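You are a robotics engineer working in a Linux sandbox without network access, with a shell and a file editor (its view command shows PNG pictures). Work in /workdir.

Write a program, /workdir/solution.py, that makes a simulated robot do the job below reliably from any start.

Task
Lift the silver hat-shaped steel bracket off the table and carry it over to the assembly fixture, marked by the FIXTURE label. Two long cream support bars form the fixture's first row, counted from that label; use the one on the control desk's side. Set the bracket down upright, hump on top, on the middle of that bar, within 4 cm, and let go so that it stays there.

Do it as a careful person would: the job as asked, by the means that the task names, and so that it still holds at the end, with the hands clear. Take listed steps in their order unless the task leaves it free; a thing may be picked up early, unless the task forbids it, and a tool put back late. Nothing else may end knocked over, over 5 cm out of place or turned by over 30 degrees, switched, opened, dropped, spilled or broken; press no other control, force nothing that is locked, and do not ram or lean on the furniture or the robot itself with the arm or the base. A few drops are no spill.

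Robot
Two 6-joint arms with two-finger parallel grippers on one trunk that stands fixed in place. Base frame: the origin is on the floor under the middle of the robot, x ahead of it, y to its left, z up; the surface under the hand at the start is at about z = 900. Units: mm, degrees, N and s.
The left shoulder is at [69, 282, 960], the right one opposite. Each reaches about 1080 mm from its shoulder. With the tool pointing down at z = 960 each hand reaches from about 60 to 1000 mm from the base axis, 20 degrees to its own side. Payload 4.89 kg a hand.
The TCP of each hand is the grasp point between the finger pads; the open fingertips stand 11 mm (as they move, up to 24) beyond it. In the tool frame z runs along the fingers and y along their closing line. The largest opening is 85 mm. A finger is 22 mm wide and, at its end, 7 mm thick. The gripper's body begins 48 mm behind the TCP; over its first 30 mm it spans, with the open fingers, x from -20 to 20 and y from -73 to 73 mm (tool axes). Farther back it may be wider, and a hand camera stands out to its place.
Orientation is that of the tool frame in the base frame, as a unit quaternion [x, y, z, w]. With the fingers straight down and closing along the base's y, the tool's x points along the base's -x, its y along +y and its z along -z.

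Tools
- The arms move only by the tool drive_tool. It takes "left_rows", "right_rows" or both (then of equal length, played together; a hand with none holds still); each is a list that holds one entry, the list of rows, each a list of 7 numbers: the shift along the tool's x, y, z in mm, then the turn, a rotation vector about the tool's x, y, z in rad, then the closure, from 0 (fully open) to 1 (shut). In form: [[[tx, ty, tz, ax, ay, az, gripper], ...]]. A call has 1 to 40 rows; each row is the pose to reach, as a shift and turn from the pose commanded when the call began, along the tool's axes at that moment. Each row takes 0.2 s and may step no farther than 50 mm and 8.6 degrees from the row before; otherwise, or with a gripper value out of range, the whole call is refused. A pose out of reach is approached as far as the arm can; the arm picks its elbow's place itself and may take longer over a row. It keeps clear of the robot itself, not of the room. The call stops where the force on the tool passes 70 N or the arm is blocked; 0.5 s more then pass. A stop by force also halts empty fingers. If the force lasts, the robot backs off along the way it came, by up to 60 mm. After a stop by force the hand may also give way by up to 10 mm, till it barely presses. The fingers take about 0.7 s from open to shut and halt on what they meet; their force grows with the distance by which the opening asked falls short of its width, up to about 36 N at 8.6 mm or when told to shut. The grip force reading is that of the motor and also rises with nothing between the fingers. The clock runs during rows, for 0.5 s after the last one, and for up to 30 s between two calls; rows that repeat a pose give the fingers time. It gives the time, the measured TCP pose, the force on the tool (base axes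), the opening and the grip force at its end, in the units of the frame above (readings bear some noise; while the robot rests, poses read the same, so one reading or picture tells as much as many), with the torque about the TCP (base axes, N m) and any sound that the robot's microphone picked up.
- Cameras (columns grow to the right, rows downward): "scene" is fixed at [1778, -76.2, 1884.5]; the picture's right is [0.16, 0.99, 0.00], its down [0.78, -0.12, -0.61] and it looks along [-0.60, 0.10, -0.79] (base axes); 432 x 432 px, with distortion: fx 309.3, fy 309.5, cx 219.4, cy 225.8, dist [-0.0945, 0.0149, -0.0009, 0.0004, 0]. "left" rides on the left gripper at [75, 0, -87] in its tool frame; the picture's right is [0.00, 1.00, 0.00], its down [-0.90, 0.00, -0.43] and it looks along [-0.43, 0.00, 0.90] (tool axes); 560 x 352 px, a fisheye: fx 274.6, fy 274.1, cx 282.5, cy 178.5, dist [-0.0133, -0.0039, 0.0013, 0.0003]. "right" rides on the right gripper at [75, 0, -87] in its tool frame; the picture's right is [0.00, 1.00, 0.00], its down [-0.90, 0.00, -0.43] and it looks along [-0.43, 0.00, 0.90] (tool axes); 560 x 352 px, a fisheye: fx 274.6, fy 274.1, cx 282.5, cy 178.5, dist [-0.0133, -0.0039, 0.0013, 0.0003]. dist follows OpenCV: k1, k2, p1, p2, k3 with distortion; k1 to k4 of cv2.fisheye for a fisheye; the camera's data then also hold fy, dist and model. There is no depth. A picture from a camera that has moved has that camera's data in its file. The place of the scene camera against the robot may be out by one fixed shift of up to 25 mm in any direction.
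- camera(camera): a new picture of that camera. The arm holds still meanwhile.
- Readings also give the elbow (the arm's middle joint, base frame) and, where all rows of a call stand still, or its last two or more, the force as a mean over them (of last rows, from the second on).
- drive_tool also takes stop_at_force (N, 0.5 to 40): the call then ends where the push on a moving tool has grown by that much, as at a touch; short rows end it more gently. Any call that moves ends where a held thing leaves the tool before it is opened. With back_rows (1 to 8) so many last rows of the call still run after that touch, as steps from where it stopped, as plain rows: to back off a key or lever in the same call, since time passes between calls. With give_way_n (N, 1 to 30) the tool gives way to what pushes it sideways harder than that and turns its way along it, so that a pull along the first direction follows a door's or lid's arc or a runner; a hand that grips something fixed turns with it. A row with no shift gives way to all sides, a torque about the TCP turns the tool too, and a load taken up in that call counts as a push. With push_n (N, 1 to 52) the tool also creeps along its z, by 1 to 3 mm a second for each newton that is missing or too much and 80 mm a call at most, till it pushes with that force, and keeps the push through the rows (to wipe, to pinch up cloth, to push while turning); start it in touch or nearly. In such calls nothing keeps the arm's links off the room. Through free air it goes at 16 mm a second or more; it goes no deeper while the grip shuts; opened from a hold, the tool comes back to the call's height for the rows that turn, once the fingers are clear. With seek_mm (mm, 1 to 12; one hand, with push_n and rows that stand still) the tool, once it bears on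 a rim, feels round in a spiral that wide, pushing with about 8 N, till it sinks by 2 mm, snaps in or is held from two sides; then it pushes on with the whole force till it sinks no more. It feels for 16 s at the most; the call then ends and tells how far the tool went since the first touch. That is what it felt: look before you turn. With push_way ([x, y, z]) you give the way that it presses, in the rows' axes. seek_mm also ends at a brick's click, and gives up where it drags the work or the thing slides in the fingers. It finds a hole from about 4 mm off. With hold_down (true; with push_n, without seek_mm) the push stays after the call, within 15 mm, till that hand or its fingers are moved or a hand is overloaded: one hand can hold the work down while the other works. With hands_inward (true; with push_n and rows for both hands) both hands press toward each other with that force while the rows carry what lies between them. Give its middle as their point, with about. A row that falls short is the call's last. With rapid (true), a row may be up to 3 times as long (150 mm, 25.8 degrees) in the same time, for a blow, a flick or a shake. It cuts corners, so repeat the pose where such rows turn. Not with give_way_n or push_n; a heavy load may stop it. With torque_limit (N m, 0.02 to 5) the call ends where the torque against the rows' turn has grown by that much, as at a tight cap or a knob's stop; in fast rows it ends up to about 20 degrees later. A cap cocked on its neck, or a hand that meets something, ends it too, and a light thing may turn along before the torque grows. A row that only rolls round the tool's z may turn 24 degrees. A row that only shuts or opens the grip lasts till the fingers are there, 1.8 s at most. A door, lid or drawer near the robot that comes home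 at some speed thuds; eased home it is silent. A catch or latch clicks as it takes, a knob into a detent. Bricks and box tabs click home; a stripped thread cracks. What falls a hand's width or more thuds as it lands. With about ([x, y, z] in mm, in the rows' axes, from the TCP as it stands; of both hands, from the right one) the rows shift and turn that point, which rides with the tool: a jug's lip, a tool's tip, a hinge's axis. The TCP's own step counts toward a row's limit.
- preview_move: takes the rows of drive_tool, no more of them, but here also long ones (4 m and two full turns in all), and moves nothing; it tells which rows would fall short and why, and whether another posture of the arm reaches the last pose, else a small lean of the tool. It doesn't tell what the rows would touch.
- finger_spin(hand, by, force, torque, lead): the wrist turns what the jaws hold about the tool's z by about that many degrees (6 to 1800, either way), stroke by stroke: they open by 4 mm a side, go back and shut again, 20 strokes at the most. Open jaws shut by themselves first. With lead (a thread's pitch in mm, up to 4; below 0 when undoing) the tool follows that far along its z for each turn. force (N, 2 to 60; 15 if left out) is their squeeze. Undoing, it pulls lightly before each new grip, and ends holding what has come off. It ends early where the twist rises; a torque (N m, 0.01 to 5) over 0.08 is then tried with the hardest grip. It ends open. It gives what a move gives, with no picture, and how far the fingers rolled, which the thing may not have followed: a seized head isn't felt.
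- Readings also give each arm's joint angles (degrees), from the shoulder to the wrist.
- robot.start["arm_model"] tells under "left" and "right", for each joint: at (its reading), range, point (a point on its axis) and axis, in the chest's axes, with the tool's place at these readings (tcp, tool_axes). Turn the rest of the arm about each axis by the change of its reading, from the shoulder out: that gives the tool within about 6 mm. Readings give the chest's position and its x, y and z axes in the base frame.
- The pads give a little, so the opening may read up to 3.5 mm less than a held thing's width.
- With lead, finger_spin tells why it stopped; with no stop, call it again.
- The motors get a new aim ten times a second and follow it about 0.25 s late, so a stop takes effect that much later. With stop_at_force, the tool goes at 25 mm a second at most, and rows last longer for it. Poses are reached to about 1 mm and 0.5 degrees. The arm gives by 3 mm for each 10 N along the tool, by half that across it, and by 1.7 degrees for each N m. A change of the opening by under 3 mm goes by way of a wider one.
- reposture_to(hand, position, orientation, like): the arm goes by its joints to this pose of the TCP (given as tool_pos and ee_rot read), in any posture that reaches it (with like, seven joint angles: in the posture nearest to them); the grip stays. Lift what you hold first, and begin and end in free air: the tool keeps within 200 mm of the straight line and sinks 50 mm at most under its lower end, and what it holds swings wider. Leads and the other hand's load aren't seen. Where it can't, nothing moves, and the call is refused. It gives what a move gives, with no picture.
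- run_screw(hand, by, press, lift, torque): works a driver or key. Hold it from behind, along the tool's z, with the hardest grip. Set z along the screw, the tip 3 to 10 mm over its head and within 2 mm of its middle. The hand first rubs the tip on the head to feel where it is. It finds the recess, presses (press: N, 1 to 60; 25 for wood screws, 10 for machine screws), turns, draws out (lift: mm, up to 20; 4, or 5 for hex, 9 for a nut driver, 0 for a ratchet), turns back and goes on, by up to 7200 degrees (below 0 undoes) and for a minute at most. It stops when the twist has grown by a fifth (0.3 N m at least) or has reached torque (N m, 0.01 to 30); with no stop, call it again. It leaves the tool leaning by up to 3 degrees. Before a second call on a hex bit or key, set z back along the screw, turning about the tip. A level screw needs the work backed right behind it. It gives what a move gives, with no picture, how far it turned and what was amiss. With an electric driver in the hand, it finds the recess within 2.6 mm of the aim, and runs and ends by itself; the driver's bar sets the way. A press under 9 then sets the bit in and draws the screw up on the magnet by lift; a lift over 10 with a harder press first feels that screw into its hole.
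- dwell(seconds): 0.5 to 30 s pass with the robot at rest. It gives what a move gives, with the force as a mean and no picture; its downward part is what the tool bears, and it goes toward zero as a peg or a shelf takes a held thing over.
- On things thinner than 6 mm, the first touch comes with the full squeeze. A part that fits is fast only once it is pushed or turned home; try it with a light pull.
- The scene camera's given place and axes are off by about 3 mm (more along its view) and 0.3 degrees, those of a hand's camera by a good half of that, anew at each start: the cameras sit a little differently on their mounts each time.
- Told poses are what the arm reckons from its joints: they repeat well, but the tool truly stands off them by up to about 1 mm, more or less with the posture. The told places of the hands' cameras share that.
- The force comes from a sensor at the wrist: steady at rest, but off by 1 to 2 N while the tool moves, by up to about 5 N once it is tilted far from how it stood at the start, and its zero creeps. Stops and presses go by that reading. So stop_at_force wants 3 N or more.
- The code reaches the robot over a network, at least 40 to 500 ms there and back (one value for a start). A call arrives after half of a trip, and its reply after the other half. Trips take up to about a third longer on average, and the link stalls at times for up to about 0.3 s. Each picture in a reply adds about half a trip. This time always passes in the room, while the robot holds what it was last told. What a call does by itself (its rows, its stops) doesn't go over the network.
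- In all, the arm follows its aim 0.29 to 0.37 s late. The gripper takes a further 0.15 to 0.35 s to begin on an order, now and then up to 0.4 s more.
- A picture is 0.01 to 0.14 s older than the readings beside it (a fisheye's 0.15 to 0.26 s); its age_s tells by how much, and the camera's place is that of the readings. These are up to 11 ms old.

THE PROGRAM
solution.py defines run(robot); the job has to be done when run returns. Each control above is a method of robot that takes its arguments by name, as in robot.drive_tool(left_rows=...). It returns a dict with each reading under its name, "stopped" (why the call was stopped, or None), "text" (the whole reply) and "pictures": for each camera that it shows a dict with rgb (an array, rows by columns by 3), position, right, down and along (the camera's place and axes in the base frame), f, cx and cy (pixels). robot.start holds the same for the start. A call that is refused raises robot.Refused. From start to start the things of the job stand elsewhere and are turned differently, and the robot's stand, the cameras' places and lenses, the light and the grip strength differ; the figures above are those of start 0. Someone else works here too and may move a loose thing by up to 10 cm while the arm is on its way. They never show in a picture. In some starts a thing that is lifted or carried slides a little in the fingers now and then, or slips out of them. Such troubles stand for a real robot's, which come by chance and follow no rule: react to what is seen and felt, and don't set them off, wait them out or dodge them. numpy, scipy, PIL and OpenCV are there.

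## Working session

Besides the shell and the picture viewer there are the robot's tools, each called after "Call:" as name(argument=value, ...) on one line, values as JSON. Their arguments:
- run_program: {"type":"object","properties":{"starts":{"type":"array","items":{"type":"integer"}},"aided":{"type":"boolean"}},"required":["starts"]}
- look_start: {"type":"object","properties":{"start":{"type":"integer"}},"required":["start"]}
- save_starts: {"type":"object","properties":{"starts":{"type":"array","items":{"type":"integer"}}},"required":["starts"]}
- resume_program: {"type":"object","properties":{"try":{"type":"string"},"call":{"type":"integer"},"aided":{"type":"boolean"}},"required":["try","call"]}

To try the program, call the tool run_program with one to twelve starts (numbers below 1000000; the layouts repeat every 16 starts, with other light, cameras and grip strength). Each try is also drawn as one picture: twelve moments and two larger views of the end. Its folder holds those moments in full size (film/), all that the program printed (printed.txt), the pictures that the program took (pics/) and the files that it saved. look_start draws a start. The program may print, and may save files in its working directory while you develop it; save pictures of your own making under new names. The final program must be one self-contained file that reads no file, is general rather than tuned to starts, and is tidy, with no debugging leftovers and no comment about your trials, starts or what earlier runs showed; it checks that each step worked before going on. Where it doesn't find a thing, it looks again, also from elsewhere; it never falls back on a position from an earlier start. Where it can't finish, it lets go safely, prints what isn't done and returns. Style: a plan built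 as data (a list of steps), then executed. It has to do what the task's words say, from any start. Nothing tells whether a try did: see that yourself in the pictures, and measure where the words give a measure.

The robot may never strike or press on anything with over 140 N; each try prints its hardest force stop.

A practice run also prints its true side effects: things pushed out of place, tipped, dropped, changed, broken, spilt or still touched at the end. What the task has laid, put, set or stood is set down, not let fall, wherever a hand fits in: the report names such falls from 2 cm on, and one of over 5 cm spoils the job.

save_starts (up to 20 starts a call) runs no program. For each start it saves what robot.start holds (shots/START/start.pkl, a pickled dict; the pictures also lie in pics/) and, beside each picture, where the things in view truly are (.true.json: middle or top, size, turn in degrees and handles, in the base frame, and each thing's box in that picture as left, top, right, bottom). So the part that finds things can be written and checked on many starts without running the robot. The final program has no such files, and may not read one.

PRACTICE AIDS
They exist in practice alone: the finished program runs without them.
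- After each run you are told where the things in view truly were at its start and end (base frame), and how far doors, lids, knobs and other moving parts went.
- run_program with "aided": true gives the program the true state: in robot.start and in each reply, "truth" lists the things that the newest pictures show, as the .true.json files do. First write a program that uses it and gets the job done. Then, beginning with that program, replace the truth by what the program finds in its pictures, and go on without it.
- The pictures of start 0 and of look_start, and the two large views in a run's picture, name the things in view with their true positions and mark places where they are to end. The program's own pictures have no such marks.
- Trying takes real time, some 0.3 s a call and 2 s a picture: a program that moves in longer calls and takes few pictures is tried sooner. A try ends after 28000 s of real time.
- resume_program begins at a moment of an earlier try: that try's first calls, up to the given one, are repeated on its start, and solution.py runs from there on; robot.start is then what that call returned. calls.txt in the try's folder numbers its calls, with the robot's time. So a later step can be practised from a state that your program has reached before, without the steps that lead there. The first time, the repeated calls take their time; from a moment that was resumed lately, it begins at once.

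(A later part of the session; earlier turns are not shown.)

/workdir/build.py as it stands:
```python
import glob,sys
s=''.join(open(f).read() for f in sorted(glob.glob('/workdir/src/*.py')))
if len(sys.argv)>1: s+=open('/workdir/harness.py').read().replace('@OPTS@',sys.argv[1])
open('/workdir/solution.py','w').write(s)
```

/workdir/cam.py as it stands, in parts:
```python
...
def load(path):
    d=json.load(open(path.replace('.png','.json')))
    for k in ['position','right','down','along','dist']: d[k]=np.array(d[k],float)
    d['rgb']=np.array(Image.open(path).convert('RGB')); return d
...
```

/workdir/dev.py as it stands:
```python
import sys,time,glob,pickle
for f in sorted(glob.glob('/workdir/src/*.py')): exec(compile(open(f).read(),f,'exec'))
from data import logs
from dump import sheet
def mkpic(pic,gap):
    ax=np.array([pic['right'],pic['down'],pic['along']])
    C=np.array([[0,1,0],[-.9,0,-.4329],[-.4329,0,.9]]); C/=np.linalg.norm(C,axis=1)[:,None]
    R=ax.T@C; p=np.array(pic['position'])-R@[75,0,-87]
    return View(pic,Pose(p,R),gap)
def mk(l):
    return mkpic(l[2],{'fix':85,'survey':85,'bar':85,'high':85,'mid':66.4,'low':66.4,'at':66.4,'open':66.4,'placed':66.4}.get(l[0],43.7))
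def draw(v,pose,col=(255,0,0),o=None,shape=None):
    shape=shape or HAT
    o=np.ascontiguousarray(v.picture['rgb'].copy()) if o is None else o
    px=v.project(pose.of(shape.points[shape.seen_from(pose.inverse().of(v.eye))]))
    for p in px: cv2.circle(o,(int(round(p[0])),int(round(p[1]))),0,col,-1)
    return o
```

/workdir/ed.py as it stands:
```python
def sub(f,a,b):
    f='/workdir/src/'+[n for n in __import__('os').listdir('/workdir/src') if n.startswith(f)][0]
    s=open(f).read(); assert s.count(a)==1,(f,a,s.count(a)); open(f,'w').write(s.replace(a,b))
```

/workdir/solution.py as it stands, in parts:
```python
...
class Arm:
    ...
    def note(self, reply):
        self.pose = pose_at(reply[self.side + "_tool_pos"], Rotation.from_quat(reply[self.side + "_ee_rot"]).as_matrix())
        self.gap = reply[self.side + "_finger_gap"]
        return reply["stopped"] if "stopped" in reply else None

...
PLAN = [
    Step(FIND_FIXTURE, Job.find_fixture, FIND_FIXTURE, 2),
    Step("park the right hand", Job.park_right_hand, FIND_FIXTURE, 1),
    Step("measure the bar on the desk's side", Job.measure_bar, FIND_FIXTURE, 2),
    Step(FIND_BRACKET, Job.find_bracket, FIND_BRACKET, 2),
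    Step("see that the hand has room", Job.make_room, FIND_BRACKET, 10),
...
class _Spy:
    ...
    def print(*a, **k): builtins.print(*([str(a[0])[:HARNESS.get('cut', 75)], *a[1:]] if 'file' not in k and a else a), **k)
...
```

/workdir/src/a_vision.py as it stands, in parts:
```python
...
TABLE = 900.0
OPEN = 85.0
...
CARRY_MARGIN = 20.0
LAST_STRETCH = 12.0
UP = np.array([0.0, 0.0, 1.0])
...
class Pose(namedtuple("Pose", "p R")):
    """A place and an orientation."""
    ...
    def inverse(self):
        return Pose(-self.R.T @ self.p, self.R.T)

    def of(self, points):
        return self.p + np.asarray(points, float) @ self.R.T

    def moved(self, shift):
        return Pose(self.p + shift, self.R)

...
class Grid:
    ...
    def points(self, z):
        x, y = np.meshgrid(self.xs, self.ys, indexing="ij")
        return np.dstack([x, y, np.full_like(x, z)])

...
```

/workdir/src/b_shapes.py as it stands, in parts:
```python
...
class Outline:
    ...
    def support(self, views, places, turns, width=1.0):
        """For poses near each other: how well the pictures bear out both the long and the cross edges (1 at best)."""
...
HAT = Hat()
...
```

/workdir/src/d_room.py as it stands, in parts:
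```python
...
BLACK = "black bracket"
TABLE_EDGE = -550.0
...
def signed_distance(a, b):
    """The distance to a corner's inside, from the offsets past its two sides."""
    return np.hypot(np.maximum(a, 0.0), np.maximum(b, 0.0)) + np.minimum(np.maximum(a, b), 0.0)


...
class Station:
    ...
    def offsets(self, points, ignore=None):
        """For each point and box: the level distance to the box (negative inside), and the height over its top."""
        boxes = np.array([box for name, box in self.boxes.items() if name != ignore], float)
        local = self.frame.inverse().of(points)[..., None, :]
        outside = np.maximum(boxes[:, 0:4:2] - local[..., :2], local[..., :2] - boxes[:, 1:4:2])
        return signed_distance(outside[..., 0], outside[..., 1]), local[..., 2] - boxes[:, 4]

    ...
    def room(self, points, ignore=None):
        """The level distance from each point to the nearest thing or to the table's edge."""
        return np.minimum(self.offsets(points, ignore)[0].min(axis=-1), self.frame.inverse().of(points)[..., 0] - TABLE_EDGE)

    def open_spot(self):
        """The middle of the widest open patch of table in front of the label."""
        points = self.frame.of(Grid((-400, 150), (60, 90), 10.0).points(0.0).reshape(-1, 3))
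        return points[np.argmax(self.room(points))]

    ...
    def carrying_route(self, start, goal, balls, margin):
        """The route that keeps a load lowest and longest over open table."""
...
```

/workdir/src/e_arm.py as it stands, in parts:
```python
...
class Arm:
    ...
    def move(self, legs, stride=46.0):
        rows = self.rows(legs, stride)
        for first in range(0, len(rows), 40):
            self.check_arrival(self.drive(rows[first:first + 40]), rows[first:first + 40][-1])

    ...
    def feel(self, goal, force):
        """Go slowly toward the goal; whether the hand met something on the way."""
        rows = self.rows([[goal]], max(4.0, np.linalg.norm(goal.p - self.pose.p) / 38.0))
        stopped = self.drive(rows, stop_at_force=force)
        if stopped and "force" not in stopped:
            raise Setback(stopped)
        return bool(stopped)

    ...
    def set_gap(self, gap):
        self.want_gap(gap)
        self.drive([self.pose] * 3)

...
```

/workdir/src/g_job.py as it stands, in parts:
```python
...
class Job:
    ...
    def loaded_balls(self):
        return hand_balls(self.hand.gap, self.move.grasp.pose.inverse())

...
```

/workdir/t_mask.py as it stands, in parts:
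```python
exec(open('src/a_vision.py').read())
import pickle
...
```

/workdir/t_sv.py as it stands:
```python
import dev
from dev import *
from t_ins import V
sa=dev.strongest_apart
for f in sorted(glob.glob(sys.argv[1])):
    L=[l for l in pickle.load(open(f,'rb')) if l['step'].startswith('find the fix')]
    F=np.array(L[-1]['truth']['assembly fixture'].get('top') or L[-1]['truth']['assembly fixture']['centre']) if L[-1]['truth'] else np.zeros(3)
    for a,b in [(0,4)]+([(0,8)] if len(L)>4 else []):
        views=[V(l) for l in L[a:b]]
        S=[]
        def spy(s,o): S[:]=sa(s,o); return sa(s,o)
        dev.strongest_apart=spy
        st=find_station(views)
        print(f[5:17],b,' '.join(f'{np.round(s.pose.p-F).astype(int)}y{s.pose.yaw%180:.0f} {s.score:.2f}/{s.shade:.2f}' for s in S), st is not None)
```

```bash
cd /workdir && time python t_tum2.py > tum_before.txt 2>&1; tail -70 tum_before.txt
```

```text
013_start13 30 [-3 21 85] t4 9s: e2 t4 0.70 | e125 t90 0.27 | e140 t0 0.18
013_start13 36 [-2 26 85] t4 9s: e4 t4 0.71 | e134 t90 0.26 | e96 t0 0.22
013_start13 42 [-1 32 85] t4 9s: e3 t4 0.70 | e130 t180 0.23 | e95 t0 0.20
013_start15 36 [-48  85  23] t14 2s: e5 t13 0.58 | e143 t0 0.25 | e224 t0 0.17
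013_start15 54 [-2  7 87] t4 9s: e3 t5 0.65 | e49 t97 0.23 | e116 t90 0.21
013_start4/ 13 [-51 102  14] t4 1s: e4 t0 0.63 | e160 t0 0.28 | e107 t0 0.19
014_start23 37 [-119   90   17] t8 2s: e6 t0 0.55 | e146 t0 0.24 | e232 t180 0.21
016_start16 13 [-12  14  64] t49 14s: e2 t49 0.52 | e85 t0 0.24 | e173 t0 0.18
016_start16 25 [-90  16  21] t146 6s: e2 t147 0.50 | e163 t180 0.25 | e135 t0 0.23
016_start16 55 [ 1 10 86] t4 11s: e2 t5 0.64 | e99 t0 0.26 | e181 t0 0.18
016_start17 51 [ 2 12 86] t4 10s: e3 t4 0.65 | e99 t0 0.24 | e47 t120 0.23
016_start19 18 [ 0  9 86] t4 11s: e3 t5 0.56 | e120 t90 0.23 | e100 t0 0.21
016_start19 24 [ 0 17 86] t4 11s: e4 t5 0.60 | e63 t98 0.23 | e121 t90 0.22
016_start19 30 [ 1 22 85] t4 11s: e4 t3 0.60 | e67 t109 0.22 | e103 t0 0.21
016_start19 36 [ 0 27 85] t4 10s: e4 t4 0.63 | e53 t107 0.22 | e91 t0 0.22
017_start16 67 [-85  46  25] t148 6s: e2 t148 0.51 | e178 t180 0.25 | e150 t180 0.22
017_start17 28 [-65  49  13] t5 2s: e3 t0 0.67 | e86 t0 0.28 | e135 t180 0.23
017_start17 41 [17  4 65] t48 28s: e5 t47 0.39 | e67 t0 0.23 | e113 t90 0.21
017_start20 109 [-2 19 86] t4 11s: e1 t4 0.74 | e129 t180 0.25 | e98 t0 0.20
017_start20 115 [55  8 33] t180 27s: e1 t179 0.46 | e106 t0 0.27 | e87 t180 0.23
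017_start27 19 [-97  54  14] t173 28s: e2 t180 0.42 | e155 t0 0.27 | e191 t180 0.25
017_start28 16 [-58  96  16] t14 2s: e1 t13 0.62 | e132 t0 0.28 | e200 t180 0.23
017_start28 22 [-38  91  17] t16 2s: e0 t12 0.72 | e125 t0 0.27 | e145 t0 0.22
017_start28 46 [-59  74  24] t15 6s: e1 t15 0.53 | e111 t0 0.28 | e147 t180 0.22
017_start28 73 [-46  76  13] t174 30s: e1 t180 0.46 | e45 t163 0.28 | e111 t0 0.27
018_start17 49 [-55  71  23] t19 6s: e2 t19 0.66 | e107 t0 0.27 | e141 t0 0.23
018_start17 79 [-61  71  14] t173 30s: e1 t172 0.49 | e107 t0 0.25 | e64 t116 0.22
018_start20 31 [-59  76  23] t16 7s: e1 t15 0.65 | e183 t180 0.23 | e65 t180 0.19
018_start20 37 [-32  85  27] t7 6s: e1 t7 0.74 | e119 t0 0.27 | e178 t180 0.23
018_start22 36 [-53  60  25] t19 6s: e1 t17 0.59 | e128 t0 0.22 | e167 t180 0.22
018_start22 42 [-49  58  25] t19 6s: e1 t18 0.60 | e122 t0 0.25 | e196 t0 0.19
018_start27 31 [-7 22 86] t4 11s: e5 t4 0.69 | e96 t0 0.21 | e115 t90 0.19
018_start27 37 [-4 26 85] t4 11s: e5 t4 0.68 | e135 t180 0.24 | e129 t90 0.21
018_start27 43 [-3 31 85] t4 10s: e5 t4 0.70 | e74 t56 0.20 | e94 t0 0.19
018_start29 40 [-94 -22  14] t173 29s: e10 t171 0.37 | e146 t180 0.25 | e125 t0 0.23
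real	3m25.198s
user	6m23.907s
sys	0m2.115s
```

```bash
cd /workdir && python - <<'E'
from ed import sub
sub('b','''            best = np.argmax(self.support(views, places, turns, width))''',
'''            places[:, 2] = np.maximum(places[:, 2], TABLE - 1.0 - (self.points @ turns[:, 2].T).min(axis=0))
            best = np.argmax(self.support(views, places, turns, width))''')
sub('d','''        points = bracket.of(HAT.points)
        nearest = min(signed_distance(*self.offsets(points, BLACK)).min(), points[:, 2].min() - TABLE)
        return -18.0 < nearest < 10.0 and self.frame.inverse().of(points)[:, 0].min() > TABLE_EDGE + 15.0
''','''        points = bracket.of(HAT.points)
        nearest = min(signed_distance(*self.offsets(points, BLACK)).min(), points[:, 2].min() - TABLE)
        steady = np.abs(bracket.R[2, 1:]).max() > 0.95 or self.room(points).min() < 20.0
        return steady and -18.0 < nearest < 10.0 and self.frame.inverse().of(points)[:, 0].min() > TABLE_EDGE + 15.0
''')
sub('d','"""Whether a bracket could rest at this pose, rather than float, stick in something or fall off the table."""',
 '"""Whether a bracket could rest at this pose, rather than topple, float, stick in something or fall off the table."""')
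sub('g','''        """Lower what the fingers hold onto open table, by touch, and open them."""
        over_spot = Pose(self.station.open_spot() + 90.0 * UP, self.hand.pose.R)
        self.hand.move(self.station.carrying_route(self.hand.pose, over_spot, self.loaded_balls(), 2.0 * CARRY_MARGIN))
        self.hand.feel(over_spot.moved(-70.0 * UP), 4.0)
        self.hand.set_gap(OPEN)
''','''        """Lower what the fingers hold, by touch, onto its goal if that is close or else onto open table, and open them."""
        near_goal = np.linalg.norm(self.hand.pose.p - self.move.goal.p) < 2.5 * LAST_STRETCH
        if not (near_goal and self.hand.feel(self.move.goal.moved(-14.0 * self.move.normal), 4.0)):
            over_spot = Pose(self.station.open_spot() + 90.0 * UP, self.hand.pose.R)
            self.hand.move(self.station.carrying_route(self.hand.pose, over_spot, self.loaded_balls(), 2.0 * CARRY_MARGIN))
            self.hand.feel(over_spot.moved(-70.0 * UP), 4.0)
        self.hand.set_gap(OPEN)
''')
E
time python t_tum2.py > tum_after.txt 2>&1; paste -d'\n' <(cut -c1-75 tum_before.txt) <(cut -c1-75 tum_after.txt) | sed 's/ [0-9]*s:/:/' | uniq -u | head -60
```

```text
013_start13 30 [-3 21 85] t4: e2 t4 0.70 | e125 t90 0.27 | e140 t0 0.18
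013_start13 30 [-3 21 85] t4: e2 t4 0.70 | e53 t73 0.28 | e125 t90 0.27
013_start15 36 [-48  85  23] t14: e5 t13 0.58 | e143 t0 0.25 | e224 t0 0
013_start15 36 [-48  85  23] t14: e4 t13 0.59 | e143 t0 0.25 | e224 t0 0
014_start23 37 [-119   90   17] t8: e6 t0 0.55 | e146 t0 0.24 | e232 t18
014_start23 37 [-119   90   17] t8: e2 t7 0.61 | e146 t0 0.24 | e232 t18
016_start16 13 [-12  14  64] t49: e2 t49 0.52 | e85 t0 0.24 | e173 t0 0
016_start16 13 [-12  14  64] t49: e2 t49 0.52 | e86 t0 0.23 | e173 t0 0
016_start16 25 [-90  16  21] t146: e2 t147 0.50 | e163 t180 0.25 | e135 
016_start16 25 [-90  16  21] t146: e2 t147 0.51 | e163 t180 0.25 | e135 
016_start19 24 [ 0 17 86] t4: e4 t5 0.60 | e63 t98 0.23 | e121 t90 0.22
016_start19 24 [ 0 17 86] t4: e4 t5 0.60 | e121 t90 0.22 | e96 t0 0.21
016_start19 30 [ 1 22 85] t4: e4 t3 0.60 | e67 t109 0.22 | e103 t0 0.21
016_start19 30 [ 1 22 85] t4: e4 t3 0.60 | e66 t109 0.24 | e94 t0 0.22
016_start19 36 [ 0 27 85] t4: e4 t4 0.63 | e53 t107 0.22 | e91 t0 0.22
016_start19 36 [ 0 27 85] t4: e4 t4 0.63 | e70 t100 0.23 | e91 t0 0.22
017_start17 28 [-65  49  13] t5: e3 t0 0.67 | e86 t0 0.28 | e135 t180 0.
017_start17 28 [-65  49  13] t5: e3 t0 0.67 | e86 t0 0.27 | e135 t180 0.
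017_start20 109 [-2 19 86] t4: e1 t4 0.74 | e129 t180 0.25 | e98 t0 0.2
017_start20 109 [-2 19 86] t4: e1 t4 0.74 | e129 t180 0.25 | e98 t0 0.20
017_start28 16 [-58  96  16] t14: e1 t13 0.62 | e132 t0 0.28 | e200 t180
017_start28 16 [-58  96  16] t14: e1 t13 0.61 | e131 t0 0.27 | e200 t180
017_start28 22 [-38  91  17] t16: e0 t12 0.72 | e125 t0 0.27 | e145 t0 0
017_start28 22 [-38  91  17] t16: e1 t13 0.73 | e125 t0 0.26 | e145 t0 0
017_start28 46 [-59  74  24] t15: e1 t15 0.53 | e111 t0 0.28 | e147 t180
017_start28 46 [-59  74  24] t15: e1 t15 0.53 | e110 t0 0.26 | e147 t180
017_start28 73 [-46  76  13] t174: e1 t180 0.46 | e45 t163 0.28 | e111 
017_start28 73 [-46  76  13] t174: e1 t180 0.46 | e110 t0 0.28 | e45 t1
018_start17 49 [-55  71  23] t19: e2 t19 0.66 | e107 t0 0.27 | e141 t0 0
018_start17 49 [-55  71  23] t19: e2 t19 0.66 | e106 t0 0.26 | e140 t0 0
018_start17 79 [-61  71  14] t173: e1 t172 0.49 | e107 t0 0.25 | e64 t1
018_start17 79 [-61  71  14] t173: e1 t172 0.49 | e107 t0 0.26 | e64 t1
018_start20 37 [-32  85  27] t7: e1 t7 0.74 | e119 t0 0.27 | e178 t180 0
018_start20 37 [-32  85  27] t7: e1 t7 0.74 | e119 t0 0.26 | e178 t180 0
018_start22 36 [-53  60  25] t19: e1 t17 0.59 | e128 t0 0.22 | e167 t180
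018_start22 36 [-53  60  25] t19: e1 t17 0.61 | e128 t0 0.22 | e167 t180
018_start22 42 [-49  58  25] t19: e1 t18 0.60 | e122 t0 0.25 | e196 t0 0
018_start22 42 [-49  58  25] t19: e1 t17 0.60 | e122 t0 0.25 | e196 t0 0
018_start27 43 [-3 31 85] t4: e5 t4 0.70 | e74 t56 0.20 | e94 t0 0.19
018_start27 43 [-3 31 85] t4: e5 t4 0.70 | e74 t56 0.21 | e94 t0 0.19
real	3m29.679s
user	6m27.991s
sys	0m1.978s
```

```bash
cd /workdir && grep -n -B8 -A10 'gap 12.8' runs/018_start27/full.txt | cut -c1-260 | head -50
```

```text
269-   pic 54 B [716.0, -26.0, 985.0] 96.0 4
270-   follow [715.3 -26.3 982.9] shift [0.5 0.5 3. ] 0.55/0.65
271-== reach for the bracket -> None cpu 0.4
272-move True [-0.  0. 15.] [ 0.  0. -1.] (44.0, 66.0, np.float64(1.394564847188354)) [719. -55. 998.] [-0.   -0.08 -1.  ]
273-346.3 grip the bra n3 [714.4, -25.9, 994.5] gap 43.5 F [0.4, -0.8, 0.4] J [23, 42, 0, 55, 97, 86, -61]   B [714.0, -26.0, 985.0] 96.0 4
274-== grip the bracket -> None cpu 0.0
275-347.5 lift the bra n1 [714.6, -25.6, 1013.7] gap 43.5 F [0.3, -0.8, -1.0] J [23, 42, 0, 52, 95, 86, -61]   B [715.0, -26.0, 1004.0] 96.0 4
276-== lift the bracket -> None cpu 0.0
277:349.8 carry the br n3 [723.0, -54.2, 1025.3] gap 12.8 F [7.0, 1.9, 24.2] J [25, 44, 0, 47, 95, 87, -65]   B [732.0, -52.0, 989.0] 90.0 30
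278-== carry the bracket -> the left hand fell short of its goal cpu 0.0
279:351.2 free hand dwell [723.1, -54.2, 1025.1] gap 12.8 F [7.7, 1.9, 23.8] J [25, 44, 0, 48, 95, 87, -65]   B [732.0, -52.0, 989.0] 90.0 30
280-354.8 free hand n13 [335.1, 63.9, 990.0] gap 0.0 F [0.2, -0.7, 0.3] J [33, -6, 0, 120, 116, 86, -57]   B [411.0, 27.0, 911.0] 75.0 180
281-355.8 free hand n18g [335.4, 64.0, 990.3] gap 0.0 F [0.0, -1.0, 0.3] J [33, -6, 0, 120, 116, 86, -57] stopped in row 1 (left hand): the held thing left the tool; the comman  B [411.0, 27.0, 911.0] 75.0 180
282-== free hand -> stopped in row 1 (left hand): the held thing left the tool; the commanded pose is now the measured one cpu 0.0
283-357.2 free hand dwell [335.4, 64.0, 990.3] gap 0.0 F [0.2, 0.0, 0.1] J [33, -6, 0, 120, 116, 86, -57]   B [411.0, 27.0, 911.0] 75.0 180
284-358.6 free hand n2 [334.6, 67.8, 1034.6] gap 0.0 F [0.2, -0.4, -0.4] J [32, -9, 0, 115, 109, 86, -58]   B [411.0, 27.0, 911.0] 75.0 180
285-== free hand -> None cpu 0.0
286-360.7 find the sil n4 [469.5, 107.4, 1121.6] gap 85.2 F [0.0, -0.4, 0.2] J [22, 1, 0, 92, 93, 90, -83]   B [411.0, 27.0, 911.0] 75.0 180
287-   pic 55 B [411.0, 27.0, 911.0] 75.0 180
288-364.5 find the sil n10 [419.1, 86.3, 1119.5] gap 85.2 F [-0.1, -0.4, 0.1] J [27, -3, 0, 96, 93, 90, -2]   B [411.0, 27.0, 911.0] 75.0 180
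289-   pic 56 B [411.0, 27.0, 911.0] 75.0 180
```

```bash
cd /workdir && python - <<'E'
from ed import sub
sub('g','''        """Lower what the fingers hold, by touch, onto its goal if that is close or else onto open table, and open them."""
        near_goal = np.linalg.norm(self.hand.pose.p - self.move.goal.p) < 2.5 * LAST_STRETCH
        if not (near_goal and self.hand.feel(self.move.goal.moved(-14.0 * self.move.normal), 4.0)):
''','''        """Open the fingers; unless what they hold already rests at its goal, first lower it onto open table by touch."""
        if self.hand.force[2] < 3.0 or np.linalg.norm(self.hand.pose.p - self.move.goal.p) > 45.0:
''')
sub('e','''        self.gap = reply[self.side + "_finger_gap"]
''','''        self.gap, self.force = reply[self.side + "_finger_gap"], reply[self.side + "_wrist_force"]
''')
s=open('src/a_vision.py').read()
doc='''"""Set the silver hat bracket upright on the middle of the fixture's first-row support bar on the desk's side.

The hand cameras find the label, the bars, the desk and the bracket by their outlines. The left hand takes the
bracket across its width, carries it low over the table and sets it down by touch. PLAN, at the end, lists the
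steps; each checks its own result and names the step to go back to, so a bracket that has been moved or has
slipped is looked for again and, if need be, stood upright first. Units are mm, degrees and N, in the base frame.
"""

'''
open('src/a_vision.py','w').write(doc+s)
E
python build.py && python -m pyflakes solution.py 2>&1 | head; python - <<'E'
import ast,re
s=open('/workdir/solution.py').read(); t=ast.parse(s)
names=set()
for n in ast.walk(t):
    if isinstance(n,(ast.FunctionDef,ast.ClassDef)): names.add(n.name)
    if isinstance(n,ast.Name) and isinstance(n.ctx,ast.Store): names.add(n.id)
    if isinstance(n,ast.Attribute) and isinstance(n.ctx,ast.Store): names.add(n.attr)
    if isinstance(n,ast.arg): names.add(n.arg)
    if isinstance(n,ast.alias): names.add(n.asname or n.name)
print([n for n in names if len(re.findall(r'\b'+n+r'\b',s))<2]); print(max(map(len,s.splitlines())), len(s.splitlines()))
E
python t_sv.py 'runs/014_start2[0-2]/views.pkl'; grep -c force runs/018_start27/full.txt; python -c "
import pickle; s=pickle.load(open('/workdir/shots/0/start.pkl','rb')); print(list(s.keys()))"
```

```text
python3.13: No module named pyflakes
['__matmul__', 'HEIGHT']
139 1117
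014_start20/ 4 [-299 -187    5]y90 0.84/1.70 [-302  184    8]y90 0.84/1.85 [ 34 183  10]y89 0.57/2.26 True
014_start21/ 4 [-297  187    5]y90 0.83/1.78 [-298 -186    5]y90 0.81/1.63 [ 39 186  10]y89 0.51/2.13 True
014_start22/ 4 [-301 -186    6]y90 0.83/1.61 [-300  184    6]y89 0.81/1.98 [ 34 181   8]y87 0.55/2.27 True
2
['stopped', 'text', 'clock', 'left_tool_pos', 'left_ee_rot', 'left_wrist_force', 'left_ft_torque', 'left_finger_gap', 'left_grasp_force', 'left_joint angles', 'left_elbow', 'right_tool_pos', 'right_ee_rot', 'right_wrist_force', 'right_ft_torque', 'right_finger_gap', 'right_grasp_force', 'right_joint angles', 'right_elbow', 'chest position', 'chest axes', 'pictures', 'arm_model']
```

```bash
cd /workdir && python - <<'E'
from ed import sub
sub('b','LENGTH, WIDTH, HEIGHT = 90.0, 44.0, 22.0','LENGTH, WIDTH = 90.0, 44.0')
sub('e','''return reply["stopped"] if "stopped" in reply else None''','''return reply.get("stopped")''')
E
python build.py && python -c "import solution" && grep -n "truth\|open(\|pickle" solution.py; md5sum solution.py
```

```text
905:        def is_open(move):
746e580030d32049f98289ee4e209490  solution.py
```

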